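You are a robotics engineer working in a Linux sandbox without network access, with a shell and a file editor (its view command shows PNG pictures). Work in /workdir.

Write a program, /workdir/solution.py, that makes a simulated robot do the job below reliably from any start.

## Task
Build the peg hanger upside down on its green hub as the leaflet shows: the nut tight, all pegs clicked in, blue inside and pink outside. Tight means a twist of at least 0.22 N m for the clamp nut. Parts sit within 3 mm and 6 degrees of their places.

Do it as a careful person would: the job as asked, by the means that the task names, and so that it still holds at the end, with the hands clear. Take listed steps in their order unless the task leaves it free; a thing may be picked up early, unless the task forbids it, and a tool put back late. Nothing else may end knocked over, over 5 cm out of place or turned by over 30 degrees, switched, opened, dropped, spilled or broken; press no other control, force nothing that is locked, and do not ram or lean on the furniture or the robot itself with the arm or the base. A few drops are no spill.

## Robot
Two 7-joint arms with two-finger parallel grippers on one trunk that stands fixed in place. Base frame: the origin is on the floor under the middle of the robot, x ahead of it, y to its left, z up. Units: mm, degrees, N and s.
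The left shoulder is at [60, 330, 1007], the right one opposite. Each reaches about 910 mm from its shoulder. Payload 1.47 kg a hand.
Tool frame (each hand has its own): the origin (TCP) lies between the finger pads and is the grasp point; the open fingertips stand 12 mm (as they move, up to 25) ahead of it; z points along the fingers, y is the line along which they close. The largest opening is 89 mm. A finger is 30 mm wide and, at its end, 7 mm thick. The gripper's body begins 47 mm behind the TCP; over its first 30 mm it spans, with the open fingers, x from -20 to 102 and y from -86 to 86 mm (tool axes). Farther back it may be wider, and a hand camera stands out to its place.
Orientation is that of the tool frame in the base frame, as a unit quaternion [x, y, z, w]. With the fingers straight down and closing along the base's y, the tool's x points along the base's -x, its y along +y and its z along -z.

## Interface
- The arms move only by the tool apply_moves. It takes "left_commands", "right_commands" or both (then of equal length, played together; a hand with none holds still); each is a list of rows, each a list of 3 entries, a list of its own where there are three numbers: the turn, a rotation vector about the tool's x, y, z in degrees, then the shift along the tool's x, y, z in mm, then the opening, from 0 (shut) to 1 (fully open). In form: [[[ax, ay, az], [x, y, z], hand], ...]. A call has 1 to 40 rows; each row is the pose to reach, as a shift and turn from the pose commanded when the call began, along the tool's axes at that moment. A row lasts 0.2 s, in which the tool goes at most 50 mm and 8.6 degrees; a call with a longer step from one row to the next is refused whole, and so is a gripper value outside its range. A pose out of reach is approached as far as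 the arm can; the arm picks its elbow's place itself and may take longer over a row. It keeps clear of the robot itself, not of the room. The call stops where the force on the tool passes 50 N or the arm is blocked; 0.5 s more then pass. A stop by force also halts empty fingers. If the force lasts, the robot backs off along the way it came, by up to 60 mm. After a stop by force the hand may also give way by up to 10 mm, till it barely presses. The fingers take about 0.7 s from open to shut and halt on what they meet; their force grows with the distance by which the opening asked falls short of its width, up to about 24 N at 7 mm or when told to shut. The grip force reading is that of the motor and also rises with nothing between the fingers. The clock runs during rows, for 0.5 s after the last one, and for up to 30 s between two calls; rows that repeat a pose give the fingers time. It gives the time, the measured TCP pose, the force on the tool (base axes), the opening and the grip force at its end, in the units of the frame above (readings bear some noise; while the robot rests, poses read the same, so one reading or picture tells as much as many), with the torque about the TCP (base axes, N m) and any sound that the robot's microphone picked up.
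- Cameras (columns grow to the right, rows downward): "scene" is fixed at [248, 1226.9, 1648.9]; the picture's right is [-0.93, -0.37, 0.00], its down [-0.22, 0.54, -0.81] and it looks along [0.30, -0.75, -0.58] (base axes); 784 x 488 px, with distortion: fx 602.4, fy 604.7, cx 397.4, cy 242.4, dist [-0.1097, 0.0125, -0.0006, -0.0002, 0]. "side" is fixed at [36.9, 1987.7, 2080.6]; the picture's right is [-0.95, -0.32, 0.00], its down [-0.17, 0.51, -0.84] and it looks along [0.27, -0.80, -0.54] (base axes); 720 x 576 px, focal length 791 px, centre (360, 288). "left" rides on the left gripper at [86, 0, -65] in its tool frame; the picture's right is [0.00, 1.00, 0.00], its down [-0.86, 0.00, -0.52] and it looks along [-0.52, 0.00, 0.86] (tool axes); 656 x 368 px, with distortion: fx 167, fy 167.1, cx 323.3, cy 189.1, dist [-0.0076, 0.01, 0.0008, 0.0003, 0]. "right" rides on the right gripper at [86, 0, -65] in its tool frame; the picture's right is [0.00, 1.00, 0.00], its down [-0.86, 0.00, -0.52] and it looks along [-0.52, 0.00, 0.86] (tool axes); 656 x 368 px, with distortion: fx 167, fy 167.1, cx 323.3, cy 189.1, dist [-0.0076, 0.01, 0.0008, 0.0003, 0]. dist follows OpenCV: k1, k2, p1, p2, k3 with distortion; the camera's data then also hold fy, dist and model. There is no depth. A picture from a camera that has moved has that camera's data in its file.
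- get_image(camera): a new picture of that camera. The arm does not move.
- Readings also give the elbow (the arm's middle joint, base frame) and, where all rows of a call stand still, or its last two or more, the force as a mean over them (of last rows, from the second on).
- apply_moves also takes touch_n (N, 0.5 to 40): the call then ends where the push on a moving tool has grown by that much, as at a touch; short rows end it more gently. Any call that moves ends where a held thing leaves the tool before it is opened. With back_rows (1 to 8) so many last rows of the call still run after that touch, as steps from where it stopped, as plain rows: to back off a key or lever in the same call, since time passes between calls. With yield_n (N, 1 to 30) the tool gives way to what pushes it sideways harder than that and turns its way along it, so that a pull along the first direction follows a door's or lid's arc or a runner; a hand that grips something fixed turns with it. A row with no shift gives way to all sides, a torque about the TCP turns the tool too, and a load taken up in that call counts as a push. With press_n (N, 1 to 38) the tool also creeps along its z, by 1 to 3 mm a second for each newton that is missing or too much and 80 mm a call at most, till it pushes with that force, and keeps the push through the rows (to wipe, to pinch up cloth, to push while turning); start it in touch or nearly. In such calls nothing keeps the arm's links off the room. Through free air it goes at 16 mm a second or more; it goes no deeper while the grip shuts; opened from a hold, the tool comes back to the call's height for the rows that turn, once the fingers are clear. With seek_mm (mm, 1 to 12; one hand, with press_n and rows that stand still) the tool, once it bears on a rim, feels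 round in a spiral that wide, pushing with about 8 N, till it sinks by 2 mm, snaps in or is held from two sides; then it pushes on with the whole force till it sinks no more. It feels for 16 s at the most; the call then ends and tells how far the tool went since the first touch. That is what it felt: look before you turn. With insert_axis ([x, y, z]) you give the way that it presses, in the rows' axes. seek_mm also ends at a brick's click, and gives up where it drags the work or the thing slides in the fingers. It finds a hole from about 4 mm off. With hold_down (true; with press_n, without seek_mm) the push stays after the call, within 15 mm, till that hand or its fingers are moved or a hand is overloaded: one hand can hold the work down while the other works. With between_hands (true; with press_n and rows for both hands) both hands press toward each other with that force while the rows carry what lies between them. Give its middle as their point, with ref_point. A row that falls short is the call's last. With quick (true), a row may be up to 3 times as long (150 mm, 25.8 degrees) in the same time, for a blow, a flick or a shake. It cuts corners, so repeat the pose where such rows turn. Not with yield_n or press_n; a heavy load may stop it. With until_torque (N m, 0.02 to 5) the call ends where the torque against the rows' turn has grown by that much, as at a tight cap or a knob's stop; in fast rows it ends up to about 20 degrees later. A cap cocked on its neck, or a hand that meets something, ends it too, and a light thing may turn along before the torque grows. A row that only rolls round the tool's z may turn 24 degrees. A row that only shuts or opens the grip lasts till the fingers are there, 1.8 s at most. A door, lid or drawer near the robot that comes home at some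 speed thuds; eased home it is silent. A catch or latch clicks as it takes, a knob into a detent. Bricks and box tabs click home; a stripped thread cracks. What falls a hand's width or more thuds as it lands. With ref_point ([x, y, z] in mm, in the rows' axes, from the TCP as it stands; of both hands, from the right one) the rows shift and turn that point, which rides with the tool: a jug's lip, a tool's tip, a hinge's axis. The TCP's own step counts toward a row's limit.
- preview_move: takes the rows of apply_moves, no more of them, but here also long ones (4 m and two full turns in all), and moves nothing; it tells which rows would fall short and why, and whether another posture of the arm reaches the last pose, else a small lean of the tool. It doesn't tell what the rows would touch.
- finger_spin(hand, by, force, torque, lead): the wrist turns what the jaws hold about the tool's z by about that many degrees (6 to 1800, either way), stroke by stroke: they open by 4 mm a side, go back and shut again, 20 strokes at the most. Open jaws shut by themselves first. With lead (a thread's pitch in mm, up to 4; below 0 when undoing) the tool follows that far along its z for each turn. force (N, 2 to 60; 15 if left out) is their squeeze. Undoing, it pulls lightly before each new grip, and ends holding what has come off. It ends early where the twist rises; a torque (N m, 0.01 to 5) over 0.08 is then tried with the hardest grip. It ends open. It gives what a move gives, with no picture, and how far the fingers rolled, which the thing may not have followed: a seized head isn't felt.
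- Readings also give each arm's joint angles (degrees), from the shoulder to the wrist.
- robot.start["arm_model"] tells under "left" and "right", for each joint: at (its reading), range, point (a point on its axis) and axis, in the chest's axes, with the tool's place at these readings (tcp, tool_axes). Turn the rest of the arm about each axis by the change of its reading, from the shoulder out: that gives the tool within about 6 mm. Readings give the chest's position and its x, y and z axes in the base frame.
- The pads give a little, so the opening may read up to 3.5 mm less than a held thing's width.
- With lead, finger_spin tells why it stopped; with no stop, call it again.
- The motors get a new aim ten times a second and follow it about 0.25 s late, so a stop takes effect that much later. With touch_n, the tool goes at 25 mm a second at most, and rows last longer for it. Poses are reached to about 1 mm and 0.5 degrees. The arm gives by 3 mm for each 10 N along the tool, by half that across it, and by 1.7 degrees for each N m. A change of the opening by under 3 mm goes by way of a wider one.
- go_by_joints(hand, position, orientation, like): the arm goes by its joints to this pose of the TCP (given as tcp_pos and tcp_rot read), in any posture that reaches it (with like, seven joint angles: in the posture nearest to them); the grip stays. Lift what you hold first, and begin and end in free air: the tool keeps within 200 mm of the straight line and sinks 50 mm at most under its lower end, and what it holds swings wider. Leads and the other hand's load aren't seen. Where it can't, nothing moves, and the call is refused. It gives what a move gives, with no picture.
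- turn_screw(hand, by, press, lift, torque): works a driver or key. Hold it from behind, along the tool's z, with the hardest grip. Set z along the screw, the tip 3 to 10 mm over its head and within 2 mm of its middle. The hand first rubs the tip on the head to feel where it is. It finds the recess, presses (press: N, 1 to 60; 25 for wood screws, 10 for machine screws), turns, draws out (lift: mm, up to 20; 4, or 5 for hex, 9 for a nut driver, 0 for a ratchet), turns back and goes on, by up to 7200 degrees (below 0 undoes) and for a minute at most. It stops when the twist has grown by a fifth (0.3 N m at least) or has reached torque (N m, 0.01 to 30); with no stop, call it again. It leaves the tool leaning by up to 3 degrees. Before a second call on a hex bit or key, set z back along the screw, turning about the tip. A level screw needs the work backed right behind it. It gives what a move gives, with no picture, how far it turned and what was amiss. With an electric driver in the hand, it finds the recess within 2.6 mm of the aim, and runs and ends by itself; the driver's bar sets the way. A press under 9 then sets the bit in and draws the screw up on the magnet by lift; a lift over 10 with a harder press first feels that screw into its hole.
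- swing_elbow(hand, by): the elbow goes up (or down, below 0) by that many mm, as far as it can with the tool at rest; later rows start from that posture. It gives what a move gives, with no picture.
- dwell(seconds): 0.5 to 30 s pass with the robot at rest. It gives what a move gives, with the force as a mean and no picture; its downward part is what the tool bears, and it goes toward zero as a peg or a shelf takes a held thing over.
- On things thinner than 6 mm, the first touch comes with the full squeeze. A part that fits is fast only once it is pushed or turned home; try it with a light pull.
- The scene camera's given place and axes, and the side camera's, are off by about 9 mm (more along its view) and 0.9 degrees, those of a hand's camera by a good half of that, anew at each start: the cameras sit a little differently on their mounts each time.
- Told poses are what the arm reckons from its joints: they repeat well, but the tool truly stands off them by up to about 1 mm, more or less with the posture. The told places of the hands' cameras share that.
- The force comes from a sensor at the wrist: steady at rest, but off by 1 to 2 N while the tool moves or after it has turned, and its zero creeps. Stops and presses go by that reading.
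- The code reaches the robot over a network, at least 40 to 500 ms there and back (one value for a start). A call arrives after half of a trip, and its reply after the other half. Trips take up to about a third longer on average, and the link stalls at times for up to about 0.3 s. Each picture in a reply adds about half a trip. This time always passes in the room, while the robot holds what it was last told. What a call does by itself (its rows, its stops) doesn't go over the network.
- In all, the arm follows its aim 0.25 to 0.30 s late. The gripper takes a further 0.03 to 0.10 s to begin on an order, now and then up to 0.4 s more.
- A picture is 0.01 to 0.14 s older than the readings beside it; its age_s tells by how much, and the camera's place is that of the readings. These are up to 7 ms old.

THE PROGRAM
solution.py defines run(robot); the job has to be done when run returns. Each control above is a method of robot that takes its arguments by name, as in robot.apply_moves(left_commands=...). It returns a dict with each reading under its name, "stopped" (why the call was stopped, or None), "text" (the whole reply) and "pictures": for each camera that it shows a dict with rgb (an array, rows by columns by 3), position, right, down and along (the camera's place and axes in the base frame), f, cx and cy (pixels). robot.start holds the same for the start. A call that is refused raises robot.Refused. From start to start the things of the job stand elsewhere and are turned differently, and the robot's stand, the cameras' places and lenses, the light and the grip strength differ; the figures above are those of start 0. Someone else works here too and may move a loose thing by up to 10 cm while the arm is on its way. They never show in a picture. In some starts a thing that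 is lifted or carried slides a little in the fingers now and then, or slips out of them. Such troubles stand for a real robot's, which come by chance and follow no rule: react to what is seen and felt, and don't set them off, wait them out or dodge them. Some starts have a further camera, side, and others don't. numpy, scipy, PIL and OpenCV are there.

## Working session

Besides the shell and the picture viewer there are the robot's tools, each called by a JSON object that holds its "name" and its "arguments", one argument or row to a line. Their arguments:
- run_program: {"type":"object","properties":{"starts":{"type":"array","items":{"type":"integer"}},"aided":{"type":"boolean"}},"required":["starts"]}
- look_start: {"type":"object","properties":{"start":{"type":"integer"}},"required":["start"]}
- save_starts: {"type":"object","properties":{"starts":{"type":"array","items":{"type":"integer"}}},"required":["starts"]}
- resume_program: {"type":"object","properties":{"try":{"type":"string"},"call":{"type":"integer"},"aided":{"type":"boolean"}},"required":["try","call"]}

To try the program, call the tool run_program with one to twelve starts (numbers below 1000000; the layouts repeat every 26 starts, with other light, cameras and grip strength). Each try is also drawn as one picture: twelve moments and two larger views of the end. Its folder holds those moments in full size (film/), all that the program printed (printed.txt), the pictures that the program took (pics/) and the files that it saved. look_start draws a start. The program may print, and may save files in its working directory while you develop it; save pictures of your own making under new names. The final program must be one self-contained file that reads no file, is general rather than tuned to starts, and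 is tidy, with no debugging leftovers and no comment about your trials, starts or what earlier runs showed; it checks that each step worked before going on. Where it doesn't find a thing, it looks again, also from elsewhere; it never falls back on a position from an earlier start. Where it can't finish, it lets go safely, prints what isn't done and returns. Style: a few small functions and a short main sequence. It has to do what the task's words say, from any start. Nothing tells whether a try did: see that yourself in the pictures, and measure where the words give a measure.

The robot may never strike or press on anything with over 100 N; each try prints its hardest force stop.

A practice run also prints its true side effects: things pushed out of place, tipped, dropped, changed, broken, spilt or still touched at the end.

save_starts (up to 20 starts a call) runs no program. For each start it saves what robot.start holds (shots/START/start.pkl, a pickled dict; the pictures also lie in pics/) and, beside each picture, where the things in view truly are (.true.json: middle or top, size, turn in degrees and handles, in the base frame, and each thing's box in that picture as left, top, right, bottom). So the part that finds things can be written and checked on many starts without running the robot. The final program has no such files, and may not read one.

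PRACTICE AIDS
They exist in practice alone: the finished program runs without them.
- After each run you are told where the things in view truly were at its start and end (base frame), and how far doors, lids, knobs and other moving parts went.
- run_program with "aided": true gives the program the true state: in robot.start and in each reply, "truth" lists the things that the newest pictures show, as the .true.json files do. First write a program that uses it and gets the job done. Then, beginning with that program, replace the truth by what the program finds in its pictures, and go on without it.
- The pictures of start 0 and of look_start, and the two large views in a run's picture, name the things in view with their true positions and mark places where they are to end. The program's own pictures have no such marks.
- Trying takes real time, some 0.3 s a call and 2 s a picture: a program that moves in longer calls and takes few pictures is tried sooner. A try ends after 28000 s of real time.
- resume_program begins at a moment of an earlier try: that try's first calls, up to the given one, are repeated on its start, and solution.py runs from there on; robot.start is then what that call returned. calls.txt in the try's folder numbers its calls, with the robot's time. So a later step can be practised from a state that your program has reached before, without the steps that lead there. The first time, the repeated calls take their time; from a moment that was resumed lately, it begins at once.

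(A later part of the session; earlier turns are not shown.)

{"name": "run_program", "arguments": {
  "starts": [64,68,55,75,63,77,56,60,65,69,73,58],
  "aided": true
}}

```text
start 64: the program ran to its end; ended at 4018 s after 2364 calls; force stops 0; side effects: none; picture: runs/033_start64/film.png
truly, at the start (base frame, mm): hanger arm middle [476.0, 253.0, 727.0], turned 97.0 degrees; hanger arm middle [733.0, 113.0, 727.0], turned 76.0 degrees; hanger arm middle [471.0, 488.0, 727.0], turned -102.0 degrees; hanger arm middle [609.0, 190.0, 727.0], turned -22.0 degrees; hanger arm middle [679.0, 347.0, 727.0], turned -44.0 degrees; swivel peg middle [532.0, -235.0, 767.0], turned 0.0 degrees; swivel peg middle [580.0, -235.0, 767.0], turned 0.0 degrees; swivel peg middle [628.0, -295.0, 767.0], turned 0.0 degrees; swivel peg middle [676.0, -235.0, 767.0], turned 0.0 degrees; swivel peg middle [532.0, -295.0, 767.0], turned 0.0 degrees; swivel peg middle [724.0, -295.0, 767.0], turned 0.0 degrees; swivel peg middle [628.0, -235.0, 767.0], turned 0.0 degrees; swivel peg middle [724.0, -235.0, 767.0], turned 0.0 degrees; swivel peg middle [676.0, -295.0, 767.0], turned 0.0 degrees; swivel peg middle [580.0, -295.0, 767.0], turned 0.0 degrees; clamp nut middle [615.0, -120.0, 731.0], turned 47.0 degrees
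truly, at the end (base frame, mm): hanger arm middle [672.0, 138.0, 802.0], turned 72.0 degrees; hanger arm middle [568.0, -6.0, 802.0], turned -144.0 degrees; hanger arm middle [673.0, -39.0, 801.0], turned -72.0 degrees; hanger arm middle [737.0, 54.0, 801.0], turned 4.0 degrees; hanger arm middle [568.0, 105.0, 801.0], turned 144.0 degrees; swivel peg middle [676.0, -295.0, 767.0], turned 26.0 degrees; swivel peg middle [580.0, -235.0, 767.0], turned 0.0 degrees; swivel peg middle [530.0, 102.0, 727.0], turned 150.0 degrees; swivel peg middle [676.0, -235.0, 767.0], turned 0.0 degrees; swivel peg middle [675.0, -46.0, 840.0], turned -73.0 degrees; swivel peg middle [724.0, -295.0, 767.0], turned 0.0 degrees; swivel peg middle [743.0, 54.0, 840.0], turned 4.0 degrees; swivel peg middle [724.0, -235.0, 767.0], turned 0.0 degrees; swivel peg middle [563.0, -10.0, 841.0], turned 36.0 degrees; swivel peg middle [580.0, -295.0, 767.0], turned 0.0 degrees; clamp nut middle [644.0, 49.0, 818.0], turned 34.0 degrees
Looking again: a part slipped out of the fingers.
Looking again: a part slipped out of the fingers.
Looking again: the blue peg doesn't go into its place.
Looking again: the blue peg doesn't go into its place.
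Looking again: the blue peg doesn't go into its place.
Looking again: a part slipped out of the fingers.
Looking again: a part slipped out of the fingers.
Looking again: a part slipped out of the fingers.
Looking again: a part slipped out of the fingers.
Looking again: a part slipped out of the fingers.
Looking again: the blue peg doesn't go into its place.
Looking again: the blue peg doesn't go into its place.
Looking again: a part slipped out of the fingers.
Looking again: the blue peg doesn't go into its place.
Stopped: a blue peg couldn't be fitted. Not fitted: 1 x blue peg, 5 x pink peg
END hub None arms 3 nut [818.0] pegs 2 outer [] tilt 0

start 68: the program ran to its end; ended at 1663 s after 953 calls; force stops 0; side effects: none; picture: runs/033_start68/film.png
truly, at the start (base frame, mm): hanger arm middle [523.0, 516.0, 727.0], turned 98.0 degrees; hanger arm middle [541.0, 364.0, 727.0], turned -158.0 degrees; hanger arm middle [665.0, 454.0, 727.0], turned 87.0 degrees; hanger arm middle [742.0, 123.0, 727.0], turned 89.0 degrees; hanger arm middle [774.0, 331.0, 727.0], turned 85.0 degrees; swivel peg middle [532.0, -235.0, 767.0], turned 0.0 degrees; swivel peg middle [580.0, -235.0, 767.0], turned 0.0 degrees; swivel peg middle [628.0, -295.0, 767.0], turned 0.0 degrees; swivel peg middle [676.0, -235.0, 767.0], turned 0.0 degrees; swivel peg middle [532.0, -295.0, 767.0], turned 0.0 degrees; swivel peg middle [724.0, -295.0, 767.0], turned 0.0 degrees; swivel peg middle [628.0, -235.0, 767.0], turned 0.0 degrees; swivel peg middle [724.0, -235.0, 767.0], turned 0.0 degrees; swivel peg middle [676.0, -295.0, 767.0], turned 0.0 degrees; swivel peg middle [580.0, -295.0, 767.0], turned 0.0 degrees; clamp nut middle [564.0, 181.0, 731.0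], turned 57.0 degrees
truly, at the end (base frame, mm): hanger arm middle [671.0, -39.0, 801.0], turned -72.0 degrees; hanger arm middle [736.0, 50.0, 801.0], turned 1.0 degrees; hanger arm middle [566.0, 105.0, 801.0], turned 145.0 degrees; hanger arm middle [567.0, -5.0, 801.0], turned -144.0 degrees; hanger arm middle [672.0, 138.0, 801.0], turned 72.0 degrees; swivel peg middle [742.0, 50.0, 840.0], turned -1.0 degrees; swivel peg middle [800.0, 51.0, 840.0], turned 0.0 degrees; swivel peg middle [673.0, -45.0, 840.0], turned 107.0 degrees; swivel peg middle [514.0, 142.0, 840.0], turned 145.0 degrees; swivel peg middle [561.0, 108.0, 840.0], turned 145.0 degrees; swivel peg middle [514.0, -42.0, 840.0], turned 37.0 degrees; swivel peg middle [674.0, 145.0, 840.0], turned 71.0 degrees; swivel peg middle [691.0, -101.0, 840.0], turned -71.0 degrees; swivel peg middle [562.0, -8.0, 840.0], turned 35.0 degrees; swivel peg middle [692.0, 200.0, 840.0], turned -108.0 degrees; clamp nut middle [643.0, 50.0, 817.0], turned 12.0 degrees
Looking again: a part slipped out of the fingers.
Looking again: a part slipped out of the fingers.
Looking again: a part slipped out of the fingers.
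Looking again: a part slipped out of the fingers.
The peg hanger is built.
END hub None arms 5 nut [817.0] pegs 10 outer [0.3, 0.4, -0.4, -0.2, -0.3] tilt 0

start 55: the program ran to its end; ended at 1738 s after 1037 calls; force stops 0; side effects: none; picture: runs/033_start55/film.png
truly, at the start (base frame, mm): hanger arm middle [339.0, 466.0, 727.0], turned 19.0 degrees; hanger arm middle [399.0, 168.0, 727.0], turned 178.0 degrees; hanger arm middle [380.0, 262.0, 727.0], turned -6.0 degrees; hanger arm middle [562.0, 180.0, 727.0], turned 37.0 degrees; hanger arm middle [491.0, 327.0, 727.0], turned -97.0 degrees; swivel peg middle [332.0, -235.0, 767.0], turned 0.0 degrees; swivel peg middle [380.0, -235.0, 767.0], turned 0.0 degrees; swivel peg middle [428.0, -295.0, 767.0], turned 0.0 degrees; swivel peg middle [476.0, -235.0, 767.0], turned 0.0 degrees; swivel peg middle [332.0, -295.0, 767.0], turned 0.0 degrees; swivel peg middle [524.0, -295.0, 767.0], turned 0.0 degrees; swivel peg middle [428.0, -235.0, 767.0], turned 0.0 degrees; swivel peg middle [524.0, -235.0, 767.0], turned 0.0 degrees; swivel peg middle [476.0, -295.0, 767.0], turned 0.0 degrees; swivel peg middle [380.0, -295.0, 767.0], turned 0.0 degrees; clamp nut middle [693.0, 9.0, 731.0], turned -32.0 degrees
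truly, at the end (base frame, mm): hanger arm middle [471.0, 139.0, 801.0], turned 73.0 degrees; hanger arm middle [472.0, -39.0, 801.0], turned -71.0 degrees; hanger arm middle [366.0, 105.0, 801.0], turned 145.0 degrees; hanger arm middle [367.0, -5.0, 801.0], turned -143.0 degrees; hanger arm middle [536.0, 51.0, 801.0], turned 1.0 degrees; swivel peg middle [362.0, -9.0, 840.0], turned -143.0 degrees; swivel peg middle [315.0, -44.0, 840.0], turned -145.0 degrees; swivel peg middle [361.0, 109.0, 840.0], turned 143.0 degrees; swivel peg middle [600.0, 52.0, 840.0], turned 1.0 degrees; swivel peg middle [542.0, 51.0, 840.0], turned 1.0 degrees; swivel peg middle [489.0, 200.0, 840.0], turned 73.0 degrees; swivel peg middle [473.0, 145.0, 840.0], turned 73.0 degrees; swivel peg middle [314.0, 142.0, 840.0], turned 145.0 degrees; swivel peg middle [474.0, -45.0, 840.0], turned -72.0 degrees; swivel peg middle [493.0, -100.0, 840.0], turned -72.0 degrees; clamp nut middle [443.0, 50.0, 817.0], turned -52.0 degrees
Looking again: the hanger arm isn't where it was.
Looking again: a part slipped out of the fingers.
Looking again: a part slipped out of the fingers.
Looking again: a part slipped out of the fingers.
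The peg hanger is built.
END hub None arms 5 nut [817.0] pegs 10 outer [0.8, 0.3, 0.5, 0.7, 0.6] tilt 0

start 75: the program ran to its end; ended at 2663 s after 1425 calls; force stops 0; side effects: none; picture: runs/033_start75/film.png
truly, at the start (base frame, mm): hanger arm middle [457.0, 316.0, 727.0], turned 99.0 degrees; hanger arm middle [607.0, 376.0, 727.0], turned -86.0 degrees; hanger arm middle [546.0, 414.0, 727.0], turned -75.0 degrees; hanger arm middle [781.0, 175.0, 727.0], turned -103.0 degrees; hanger arm middle [728.0, 351.0, 727.0], turned 118.0 degrees; swivel peg middle [532.0, -235.0, 767.0], turned 0.0 degrees; swivel peg middle [580.0, -235.0, 767.0], turned 0.0 degrees; swivel peg middle [628.0, -295.0, 767.0], turned 0.0 degrees; swivel peg middle [676.0, -235.0, 767.0], turned 0.0 degrees; swivel peg middle [532.0, -295.0, 767.0], turned 0.0 degrees; swivel peg middle [724.0, -295.0, 767.0], turned 0.0 degrees; swivel peg middle [628.0, -235.0, 767.0], turned 0.0 degrees; swivel peg middle [724.0, -235.0, 767.0], turned 0.0 degrees; swivel peg middle [676.0, -295.0, 767.0], turned 0.0 degrees; swivel peg middle [580.0, -295.0, 767.0], turned 0.0 degrees; clamp nut middle [542.0, 51.0, 731.0], turned 91.0 degrees
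truly, at the end (base frame, mm): hanger arm middle [673.0, -40.0, 801.0], turned -72.0 degrees; hanger arm middle [567.0, -5.0, 801.0], turned -144.0 degrees; hanger arm middle [672.0, 139.0, 801.0], turned 72.0 degrees; hanger arm middle [736.0, 50.0, 801.0], turned 0.0 degrees; hanger arm middle [568.0, 105.0, 801.0], turned 143.0 degrees; swivel peg middle [532.0, -235.0, 767.0], turned 0.0 degrees; swivel peg middle [580.0, -235.0, 767.0], turned 0.0 degrees; swivel peg middle [628.0, -295.0, 767.0], turned 0.0 degrees; swivel peg middle [676.0, -235.0, 767.0], turned 0.0 degrees; swivel peg middle [532.0, -295.0, 767.0], turned 0.0 degrees; swivel peg middle [724.0, -295.0, 767.0], turned 0.0 degrees; swivel peg middle [628.0, -235.0, 767.0], turned 0.0 degrees; swivel peg middle [724.0, -235.0, 767.0], turned 0.0 degrees; swivel peg middle [676.0, -295.0, 767.0], turned 0.0 degrees; swivel peg middle [580.0, -295.0, 767.0], turned 0.0 degrees; clamp nut middle [634.0, 82.0, 823.0], turned 69.0 degrees
Looking again: a part slipped out of the fingers.
Looking again: a part slipped out of the fingers.
Looking again: a part slipped out of the fingers.
Looking again: no clamp nut is found within reach.
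Looking again: no clamp nut is found within reach.
Looking again: no clamp nut is found within reach.
Looking again: no clamp nut is found within reach.
Looking again: no clamp nut is found within reach.
Looking again: no clamp nut is found within reach.
Stopped: a clamp nut couldn't be fitted. Not fitted: 1 x clamp nut, 5 x blue peg, 5 x pink peg
END hub None arms 5 nut [823.0] pegs 0 outer [] tilt 0

start 63: the program ran to its end; ended at 1603 s after 767 calls; force stops 0; side effects: none; picture: runs/033_start63/film.png
truly, at the start (base frame, mm): hanger arm middle [497.0, 388.0, 727.0], turned 91.0 degrees; hanger arm middle [713.0, 118.0, 727.0], turned -166.0 degrees; hanger arm middle [590.0, 267.0, 727.0], turned -13.0 degrees; hanger arm middle [832.0, 352.0, 727.0], turned 91.0 degrees; hanger arm middle [802.0, 235.0, 727.0], turned 174.0 degrees; swivel peg middle [582.0, -285.0, 767.0], turned 0.0 degrees; swivel peg middle [630.0, -285.0, 767.0], turned 0.0 degrees; swivel peg middle [678.0, -345.0, 767.0], turned 0.0 degrees; swivel peg middle [726.0, -285.0, 767.0], turned 0.0 degrees; swivel peg middle [582.0, -345.0, 767.0], turned 0.0 degrees; swivel peg middle [774.0, -345.0, 767.0], turned 0.0 degrees; swivel peg middle [678.0, -285.0, 767.0], turned 0.0 degrees; swivel peg middle [774.0, -285.0, 767.0], turned 0.0 degrees; swivel peg middle [726.0, -345.0, 767.0], turned 0.0 degrees; swivel peg middle [630.0, -345.0, 767.0], turned 0.0 degrees; clamp nut middle [659.0, -468.0, 731.0], turned -142.0 degrees
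truly, at the end (base frame, mm): hanger arm middle [617.0, -53.0, 801.0], turned -144.0 degrees; hanger arm middle [723.0, 90.0, 801.0], turned 71.0 degrees; hanger arm middle [722.0, -88.0, 801.0], turned -72.0 degrees; hanger arm middle [787.0, 2.0, 801.0], turned 1.0 degrees; hanger arm middle [618.0, 56.0, 801.0], turned 144.0 degrees; swivel peg middle [725.0, 96.0, 840.0], turned 71.0 degrees; swivel peg middle [743.0, 151.0, 840.0], turned 73.0 degrees; swivel peg middle [724.0, -94.0, 840.0], turned -73.0 degrees; swivel peg middle [742.0, -149.0, 840.0], turned -72.0 degrees; swivel peg middle [793.0, 2.0, 840.0], turned 0.0 degrees; swivel peg middle [566.0, 93.0, 840.0], turned 145.0 degrees; swivel peg middle [612.0, -57.0, 840.0], turned 35.0 degrees; swivel peg middle [851.0, 3.0, 840.0], turned 1.0 degrees; swivel peg middle [613.0, 60.0, 840.0], turned 145.0 degrees; swivel peg middle [565.0, -91.0, 840.0], turned 36.0 degrees; clamp nut middle [693.0, 1.0, 817.0], turned -162.0 degrees
Looking again: a part slipped out of the fingers.
Looking again: a part slipped out of the fingers.
Looking again: a part slipped out of the fingers.
Looking again: a part slipped out of the fingers.
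The peg hanger is built.
END hub None arms 5 nut [817.0] pegs 10 outer [-0.4, 0.2, -0.2, 1.1, -0.5] tilt 0

start 77: the program ran to its end; ended at 1950 s after 1023 calls; force stops 0; side effects: none; picture: runs/033_start77/film.png
truly, at the start (base frame, mm): hanger arm middle [527.0, 87.0, 727.0], turned -101.0 degrees; hanger arm middle [657.0, 118.0, 727.0], turned -11.0 degrees; hanger arm middle [771.0, 138.0, 727.0], turned -88.0 degrees; hanger arm middle [663.0, 336.0, 727.0], turned 126.0 degrees; hanger arm middle [560.0, 321.0, 727.0], turned 80.0 degrees; swivel peg middle [582.0, -285.0, 767.0], turned 0.0 degrees; swivel peg middle [630.0, -285.0, 767.0], turned 0.0 degrees; swivel peg middle [678.0, -345.0, 767.0], turned 0.0 degrees; swivel peg middle [726.0, -285.0, 767.0], turned 0.0 degrees; swivel peg middle [582.0, -345.0, 767.0], turned 0.0 degrees; swivel peg middle [774.0, -345.0, 767.0], turned 0.0 degrees; swivel peg middle [678.0, -285.0, 767.0], turned 0.0 degrees; swivel peg middle [774.0, -285.0, 767.0], turned 0.0 degrees; swivel peg middle [726.0, -345.0, 767.0], turned 0.0 degrees; swivel peg middle [630.0, -345.0, 767.0], turned 0.0 degrees; clamp nut middle [610.0, -188.0, 731.0], turned 70.0 degrees
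truly, at the end (base frame, mm): hanger arm middle [722.0, -89.0, 801.0], turned -71.0 degrees; hanger arm middle [617.0, -55.0, 801.0], turned -144.0 degrees; hanger arm middle [786.0, 1.0, 801.0], turned 1.0 degrees; hanger arm middle [617.0, 54.0, 801.0], turned 145.0 degrees; hanger arm middle [722.0, 89.0, 801.0], turned 72.0 degrees; swivel peg middle [793.0, 1.0, 840.0], turned 1.0 degrees; swivel peg middle [742.0, 150.0, 840.0], turned 71.0 degrees; swivel peg middle [724.0, -95.0, 840.0], turned -71.0 degrees; swivel peg middle [564.0, 91.0, 840.0], turned 145.0 degrees; swivel peg middle [724.0, 95.0, 840.0], turned 73.0 degrees; swivel peg middle [565.0, -93.0, 840.0], turned 36.0 degrees; swivel peg middle [612.0, -59.0, 840.0], turned 37.0 degrees; swivel peg middle [743.0, -150.0, 840.0], turned -72.0 degrees; swivel peg middle [611.0, 58.0, 840.0], turned 144.0 degrees; swivel peg middle [851.0, 3.0, 840.0], turned 2.0 degrees; clamp nut middle [693.0, 0.0, 817.0], turned 134.0 degrees
Looking again: a part slipped out of the fingers.
Looking again: a part slipped out of the fingers.
Looking again: the blue peg isn't where it was.
Looking again: a part slipped out of the fingers.
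The peg hanger is built.
END hub None arms 5 nut [817.0] pegs 10 outer [-0.4, 0.9, 0.3, 0.5, 0.8] tilt 0

start 56: the program ran to its end; ended at 2030 s after 1154 calls; force stops 0; side effects: none; picture: runs/033_start56/film.png
truly, at the start (base frame, mm): hanger arm middle [574.0, 166.0, 727.0], turned -161.0 degrees; hanger arm middle [802.0, 331.0, 727.0], turned -113.0 degrees; hanger arm middle [784.0, 102.0, 727.0], turned 129.0 degrees; hanger arm middle [461.0, 100.0, 727.0], turned -99.0 degrees; hanger arm middle [683.0, 301.0, 727.0], turned -97.0 degrees; swivel peg middle [532.0, -285.0, 767.0], turned 0.0 degrees; swivel peg middle [580.0, -285.0, 767.0], turned 0.0 degrees; swivel peg middle [628.0, -345.0, 767.0], turned 0.0 degrees; swivel peg middle [676.0, -285.0, 767.0], turned 0.0 degrees; swivel peg middle [532.0, -345.0, 767.0], turned 0.0 degrees; swivel peg middle [724.0, -345.0, 767.0], turned 0.0 degrees; swivel peg middle [628.0, -285.0, 767.0], turned 0.0 degrees; swivel peg middle [724.0, -285.0, 767.0], turned 0.0 degrees; swivel peg middle [676.0, -345.0, 767.0], turned 0.0 degrees; swivel peg middle [580.0, -345.0, 767.0], turned 0.0 degrees; clamp nut middle [519.0, -198.0, 731.0], turned -16.0 degrees
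truly, at the end (base frame, mm): hanger arm middle [671.0, -90.0, 801.0], turned -73.0 degrees; hanger arm middle [568.0, 55.0, 801.0], turned 144.0 degrees; hanger arm middle [567.0, -55.0, 801.0], turned -144.0 degrees; hanger arm middle [736.0, 0.0, 801.0], turned 1.0 degrees; hanger arm middle [672.0, 89.0, 801.0], turned 72.0 degrees; swivel peg middle [743.0, 0.0, 840.0], turned 180.0 degrees; swivel peg middle [801.0, 1.0, 840.0], turned 0.0 degrees; swivel peg middle [673.0, -96.0, 840.0], turned 108.0 degrees; swivel peg middle [690.0, -151.0, 840.0], turned -72.0 degrees; swivel peg middle [674.0, 95.0, 840.0], turned -107.0 degrees; swivel peg middle [515.0, -92.0, 840.0], turned 35.0 degrees; swivel peg middle [562.0, -58.0, 840.0], turned -145.0 degrees; swivel peg middle [516.0, 94.0, 840.0], turned 144.0 degrees; swivel peg middle [563.0, 59.0, 840.0], turned 143.0 degrees; swivel peg middle [692.0, 151.0, 840.0], turned 71.0 degrees; clamp nut middle [643.0, 0.0, 817.0], turned -20.0 degrees
Looking again: a part slipped out of the fingers.
Looking again: a part slipped out of the fingers.
Looking again: a part slipped out of the fingers.
The peg hanger is built.
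END hub None arms 5 nut [817.0] pegs 10 outer [0.3, -0.5, -0.1, -0.6, -0.3] tilt 0

start 60: the program ran to its end; ended at 2011 s after 955 calls; force stops 0; side effects: none; picture: runs/033_start60/film.png
truly, at the start (base frame, mm): hanger arm middle [449.0, 212.0, 727.0], turned -154.0 degrees; hanger arm middle [405.0, 415.0, 727.0], turned -61.0 degrees; hanger arm middle [501.0, 368.0, 727.0], turned 94.0 degrees; hanger arm middle [607.0, 423.0, 727.0], turned 166.0 degrees; hanger arm middle [636.0, 268.0, 727.0], turned 91.0 degrees; swivel peg middle [432.0, -235.0, 767.0], turned 0.0 degrees; swivel peg middle [480.0, -235.0, 767.0], turned 0.0 degrees; swivel peg middle [528.0, -295.0, 767.0], turned 0.0 degrees; swivel peg middle [576.0, -235.0, 767.0], turned 0.0 degrees; swivel peg middle [432.0, -295.0, 767.0], turned 0.0 degrees; swivel peg middle [624.0, -295.0, 767.0], turned 0.0 degrees; swivel peg middle [528.0, -235.0, 767.0], turned 0.0 degrees; swivel peg middle [624.0, -235.0, 767.0], turned 0.0 degrees; swivel peg middle [576.0, -295.0, 767.0], turned 0.0 degrees; swivel peg middle [480.0, -295.0, 767.0], turned 0.0 degrees; clamp nut middle [430.0, -125.0, 731.0], turned -44.0 degrees
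truly, at the end (base frame, mm): hanger arm middle [468.0, -6.0, 801.0], turned -143.0 degrees; hanger arm middle [466.0, 105.0, 801.0], turned 145.0 degrees; hanger arm middle [573.0, -38.0, 801.0], turned -71.0 degrees; hanger arm middle [571.0, 140.0, 801.0], turned 73.0 degrees; hanger arm middle [636.0, 51.0, 801.0], turned 1.0 degrees; swivel peg middle [643.0, 51.0, 840.0], turned 0.0 degrees; swivel peg middle [701.0, 52.0, 840.0], turned 1.0 degrees; swivel peg middle [573.0, 146.0, 840.0], turned 72.0 degrees; swivel peg middle [416.0, -44.0, 840.0], turned 37.0 degrees; swivel peg middle [463.0, -10.0, 840.0], turned 38.0 degrees; swivel peg middle [414.0, 142.0, 840.0], turned 144.0 degrees; swivel peg middle [575.0, -44.0, 840.0], turned -71.0 degrees; swivel peg middle [590.0, 202.0, 840.0], turned -108.0 degrees; swivel peg middle [461.0, 108.0, 840.0], turned 144.0 degrees; swivel peg middle [593.0, -99.0, 840.0], turned -72.0 degrees; clamp nut middle [543.0, 50.0, 817.0], turned -45.0 degrees
Looking again: a part slipped out of the fingers.
Looking again: a part slipped out of the fingers.
Looking again: a part slipped out of the fingers.
Looking again: the hanger arm isn't where it was.
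Looking again: the hanger arm isn't where it was.
Looking again: the hanger arm isn't where it was.
The peg hanger is built.
END hub None arms 5 nut [817.0] pegs 10 outer [0.5, 0.8, 0.6, 0.6, 0.6] tilt 0

start 65: the program ran to its end; ended at 1853 s after 982 calls; force stops 0; side effects: none; picture: runs/033_start65/film.png
truly, at the start (base frame, mm): hanger arm middle [530.0, 357.0, 727.0], turned 120.0 degrees; hanger arm middle [771.0, 404.0, 727.0], turned 93.0 degrees; hanger arm middle [613.0, 464.0, 727.0], turned 91.0 degrees; hanger arm middle [670.0, 496.0, 727.0], turned 92.0 degrees; hanger arm middle [720.0, 459.0, 727.0], turned 84.0 degrees; swivel peg middle [532.0, -135.0, 767.0], turned 0.0 degrees; swivel peg middle [580.0, -135.0, 767.0], turned 0.0 degrees; swivel peg middle [628.0, -195.0, 767.0], turned 0.0 degrees; swivel peg middle [676.0, -135.0, 767.0], turned 0.0 degrees; swivel peg middle [532.0, -195.0, 767.0], turned 0.0 degrees; swivel peg middle [724.0, -195.0, 767.0], turned 0.0 degrees; swivel peg middle [628.0, -135.0, 767.0], turned 0.0 degrees; swivel peg middle [724.0, -135.0, 767.0], turned 0.0 degrees; swivel peg middle [676.0, -195.0, 767.0], turned 0.0 degrees; swivel peg middle [580.0, -195.0, 767.0], turned 0.0 degrees; clamp nut middle [572.0, -345.0, 731.0], turned -118.0 degrees
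truly, at the end (base frame, mm): hanger arm middle [672.0, 61.0, 801.0], turned -72.0 degrees; hanger arm middle [568.0, 95.0, 801.0], turned -143.0 degrees; hanger arm middle [567.0, 205.0, 801.0], turned 144.0 degrees; hanger arm middle [737.0, 150.0, 801.0], turned 0.0 degrees; hanger arm middle [673.0, 239.0, 801.0], turned 71.0 degrees; swivel peg middle [674.0, 55.0, 840.0], turned -72.0 degrees; swivel peg middle [693.0, 300.0, 840.0], turned 71.0 degrees; swivel peg middle [675.0, 245.0, 840.0], turned 72.0 degrees; swivel peg middle [515.0, 243.0, 840.0], turned 144.0 degrees; swivel peg middle [562.0, 209.0, 840.0], turned 144.0 degrees; swivel peg middle [516.0, 57.0, 840.0], turned 36.0 degrees; swivel peg middle [743.0, 150.0, 840.0], turned -1.0 degrees; swivel peg middle [692.0, 0.0, 840.0], turned -71.0 degrees; swivel peg middle [563.0, 91.0, 840.0], turned 37.0 degrees; swivel peg middle [801.0, 150.0, 840.0], turned -1.0 degrees; clamp nut middle [643.0, 150.0, 817.0], turned -132.0 degrees
Looking again: the hanger arm isn't where it was.
Looking again: a part slipped out of the fingers.
Looking again: a part slipped out of the fingers.
The peg hanger is built.
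END hub None arms 5 nut [817.0] pegs 10 outer [-0.3, -0.1, 0.0, 0.1, 0.2] tilt 0

start 69: the program ran to its end; ended at 2897 s after 1414 calls; force stops 0; side effects: none; picture: runs/033_start69/film.png
truly, at the start (base frame, mm): hanger arm middle [537.0, 173.0, 727.0], turned -170.0 degrees; hanger arm middle [552.0, 393.0, 727.0], turned -125.0 degrees; hanger arm middle [420.0, 282.0, 727.0], turned -90.0 degrees; hanger arm middle [718.0, 128.0, 727.0], turned -84.0 degrees; hanger arm middle [694.0, 394.0, 727.0], turned -132.0 degrees; swivel peg middle [482.0, -285.0, 767.0], turned 0.0 degrees; swivel peg middle [530.0, -285.0, 767.0], turned 0.0 degrees; swivel peg middle [578.0, -345.0, 767.0], turned 0.0 degrees; swivel peg middle [626.0, -285.0, 767.0], turned 0.0 degrees; swivel peg middle [482.0, -345.0, 767.0], turned 0.0 degrees; swivel peg middle [674.0, -345.0, 767.0], turned 0.0 degrees; swivel peg middle [578.0, -285.0, 767.0], turned 0.0 degrees; swivel peg middle [674.0, -285.0, 767.0], turned 0.0 degrees; swivel peg middle [626.0, -345.0, 767.0], turned 0.0 degrees; swivel peg middle [530.0, -345.0, 767.0], turned 0.0 degrees; clamp nut middle [790.0, -83.0, 731.0], turned 92.0 degrees
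truly, at the end (base frame, mm): hanger arm middle [518.0, 56.0, 801.0], turned 144.0 degrees; hanger arm middle [517.0, -55.0, 802.0], turned -144.0 degrees; hanger arm middle [622.0, -88.0, 801.0], turned -71.0 degrees; hanger arm middle [686.0, 1.0, 802.0], turned 1.0 degrees; hanger arm middle [623.0, 89.0, 802.0], turned 71.0 degrees; swivel peg middle [693.0, 1.0, 840.0], turned -179.0 degrees; swivel peg middle [530.0, -285.0, 767.0], turned 0.0 degrees; swivel peg middle [579.0, -345.0, 767.0], turned 28.0 degrees; swivel peg middle [626.0, -285.0, 767.0], turned 0.0 degrees; swivel peg middle [579.0, -284.0, 767.0], turned -151.0 degrees; swivel peg middle [674.0, -345.0, 767.0], turned 0.0 degrees; swivel peg middle [625.0, 95.0, 841.0], turned -108.0 degrees; swivel peg middle [674.0, -285.0, 767.0], turned 0.0 degrees; swivel peg middle [627.0, -345.0, 767.0], turned -153.0 degrees; swivel peg middle [530.0, -345.0, 767.0], turned 0.0 degrees; clamp nut middle [593.0, 0.0, 818.0], turned 77.0 degrees
Looking again: a part slipped out of the fingers.
Looking again: a part slipped out of the fingers.
Looking again: the blue peg doesn't go into its place.
Looking again: the blue peg doesn't go into its place.
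Looking again: the blue peg doesn't go into its place.
Looking again: the blue peg doesn't go into its place.
Looking again: the blue peg doesn't go into its place.
Looking again: the blue peg doesn't go into its place.
Looking again: the blue peg doesn't go into its place.
Looking again: the blue peg doesn't go into its place.
Stopped: a blue peg couldn't be fitted. Not fitted: 3 x blue peg, 5 x pink peg
END hub None arms 2 nut [818.0] pegs 1 outer [] tilt 1

start 73: the program ran to its end; ended at 1885 s after 989 calls; force stops 0; side effects: none; picture: runs/033_start73/film.png
truly, at the start (base frame, mm): hanger arm middle [527.0, 209.0, 727.0], turned -78.0 degrees; hanger arm middle [453.0, 256.0, 727.0], turned -96.0 degrees; hanger arm middle [595.0, 208.0, 727.0], turned 95.0 degrees; hanger arm middle [299.0, 395.0, 727.0], turned -104.0 degrees; hanger arm middle [396.0, 426.0, 727.0], turned -91.0 degrees; swivel peg middle [332.0, -235.0, 767.0], turned 0.0 degrees; swivel peg middle [380.0, -235.0, 767.0], turned 0.0 degrees; swivel peg middle [428.0, -295.0, 767.0], turned 0.0 degrees; swivel peg middle [476.0, -235.0, 767.0], turned 0.0 degrees; swivel peg middle [332.0, -295.0, 767.0], turned 0.0 degrees; swivel peg middle [524.0, -295.0, 767.0], turned 0.0 degrees; swivel peg middle [428.0, -235.0, 767.0], turned 0.0 degrees; swivel peg middle [524.0, -235.0, 767.0], turned 0.0 degrees; swivel peg middle [476.0, -295.0, 767.0], turned 0.0 degrees; swivel peg middle [380.0, -295.0, 767.0], turned 0.0 degrees; clamp nut middle [602.0, -135.0, 731.0], turned -82.0 degrees
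truly, at the end (base frame, mm): hanger arm middle [536.0, 50.0, 801.0], turned 0.0 degrees; hanger arm middle [367.0, -3.0, 801.0], turned -145.0 degrees; hanger arm middle [470.0, -39.0, 801.0], turned -73.0 degrees; hanger arm middle [367.0, 106.0, 801.0], turned 144.0 degrees; hanger arm middle [473.0, 140.0, 801.0], turned 71.0 degrees; swivel peg middle [362.0, 110.0, 840.0], turned -37.0 degrees; swivel peg middle [489.0, -100.0, 840.0], turned 108.0 degrees; swivel peg middle [362.0, -7.0, 840.0], turned 36.0 degrees; swivel peg middle [493.0, 201.0, 840.0], turned 71.0 degrees; swivel peg middle [472.0, -45.0, 840.0], turned -73.0 degrees; swivel peg middle [314.0, -41.0, 840.0], turned -144.0 degrees; swivel peg middle [542.0, 50.0, 840.0], turned 0.0 degrees; swivel peg middle [600.0, 50.0, 840.0], turned 0.0 degrees; swivel peg middle [475.0, 146.0, 840.0], turned 70.0 degrees; swivel peg middle [315.0, 144.0, 840.0], turned -36.0 degrees; clamp nut middle [443.0, 51.0, 817.0], turned -100.0 degrees
Looking again: the hanger arm isn't where it was.
Looking again: a part slipped out of the fingers.
Looking again: the hanger arm isn't where it was.
Looking again: a part slipped out of the fingers.
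The peg hanger is built.
END hub None arms 5 nut [817.0] pegs 10 outer [-0.9, -0.4, -0.8, 0.0, -0.3] tilt 0

start 58: the program ran to its end; ended at 1598 s after 982 calls; force stops 0; side effects: none; picture: runs/033_start58/film.png
truly, at the start (base frame, mm): hanger arm middle [500.0, 424.0, 727.0], turned -81.0 degrees; hanger arm middle [308.0, 273.0, 727.0], turned -84.0 degrees; hanger arm middle [455.0, 182.0, 727.0], turned -96.0 degrees; hanger arm middle [639.0, 44.0, 727.0], turned 27.0 degrees; hanger arm middle [634.0, 177.0, 727.0], turned 40.0 degrees; swivel peg middle [382.0, -285.0, 767.0], turned 0.0 degrees; swivel peg middle [430.0, -285.0, 767.0], turned 0.0 degrees; swivel peg middle [478.0, -345.0, 767.0], turned 0.0 degrees; swivel peg middle [526.0, -285.0, 767.0], turned 0.0 degrees; swivel peg middle [382.0, -345.0, 767.0], turned 0.0 degrees; swivel peg middle [574.0, -345.0, 767.0], turned 0.0 degrees; swivel peg middle [478.0, -285.0, 767.0], turned 0.0 degrees; swivel peg middle [574.0, -285.0, 767.0], turned 0.0 degrees; swivel peg middle [526.0, -345.0, 767.0], turned 0.0 degrees; swivel peg middle [430.0, -345.0, 767.0], turned 0.0 degrees; clamp nut middle [420.0, -158.0, 731.0], turned -88.0 degrees
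truly, at the end (base frame, mm): hanger arm middle [587.0, 0.0, 801.0], turned 0.0 degrees; hanger arm middle [522.0, -89.0, 801.0], turned -72.0 degrees; hanger arm middle [522.0, 89.0, 801.0], turned 72.0 degrees; hanger arm middle [417.0, -55.0, 801.0], turned -144.0 degrees; hanger arm middle [417.0, 55.0, 801.0], turned 144.0 degrees; swivel peg middle [382.0, -285.0, 767.0], turned 0.0 degrees; swivel peg middle [430.0, -285.0, 767.0], turned 0.0 degrees; swivel peg middle [478.0, -345.0, 767.0], turned 0.0 degrees; swivel peg middle [526.0, -285.0, 767.0], turned 0.0 degrees; swivel peg middle [382.0, -345.0, 767.0], turned 0.0 degrees; swivel peg middle [574.0, -345.0, 767.0], turned 0.0 degrees; swivel peg middle [478.0, -285.0, 767.0], turned 0.0 degrees; swivel peg middle [574.0, -285.0, 767.0], turned 0.0 degrees; swivel peg middle [526.0, -345.0, 767.0], turned 0.0 degrees; swivel peg middle [430.0, -345.0, 767.0], turned 0.0 degrees; clamp nut middle [456.0, 266.0, 731.0], turned -117.0 degrees
Looking again: a part slipped out of the fingers.
Looking again: a part slipped out of the fingers.
Looking again: a part slipped out of the fingers.
Looking again: the clamp nut isn't where it was.
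Looking again: the clamp nut isn't where it was.
Looking again: the clamp nut isn't where it was.
Looking again: the clamp nut isn't where it was.
Looking again: the fingers didn't get hold of the clamp nut.
Stopped: a clamp nut couldn't be fitted. Not fitted: 1 x clamp nut, 5 x blue peg, 5 x pink peg
END hub None arms 5 nut [731.0] pegs 0 outer [] tilt 0
```

```bash
cd /workdir; ls; wc -l src/*
```

```text
__pycache__
build.sh
dev.py
geo.py
kin.py
lib0.py
mkstate.py
mont.py
off.py
old
pics
rep.py
runs
shots
solution.py
src
start0
sub.py
t1.py
t10.py
t11.py
t12.py
t13.py
t14.py
t15.py
t16.py
t17.py
t18.py
t19.py
t2.py
t20.py
t21.py
t22.py
t23.py
t24.py
t25.py
t26.py
t27.py
t28.py
t29.py
t3.py
t30.py
t31.py
t32.py
t33.py
t34.py
t35.py
t36.py
t37.py
t38.py
t39.py
t4.py
t40.py
t41.py
t42.py
t43.py
t44.py
t45.py
t46.py
t47.py
t48.py
t49.py
t5.py
t50.py
t51.py
t52.py
t53.py
t54.py
t55.py
t56.py
t57.py
t58.py
t59.py
t6.py
t60.py
t61.py
t62.py
t63.py
t64.py
t65.py
t66.py
t67.py
t68.py
t69.py
t7.py
t70.py
t8.py
t9.py
tmp
   89 src/a_head.py
  154 src/b_picture.py
  138 src/c_hand.py
  126 src/d_parts.py
   45 src/e2_stray.py
  138 src/e_see.py
  172 src/f_bench.py
  247 src/g_plan.py
  392 src/h_steps.py
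 1501 total
```

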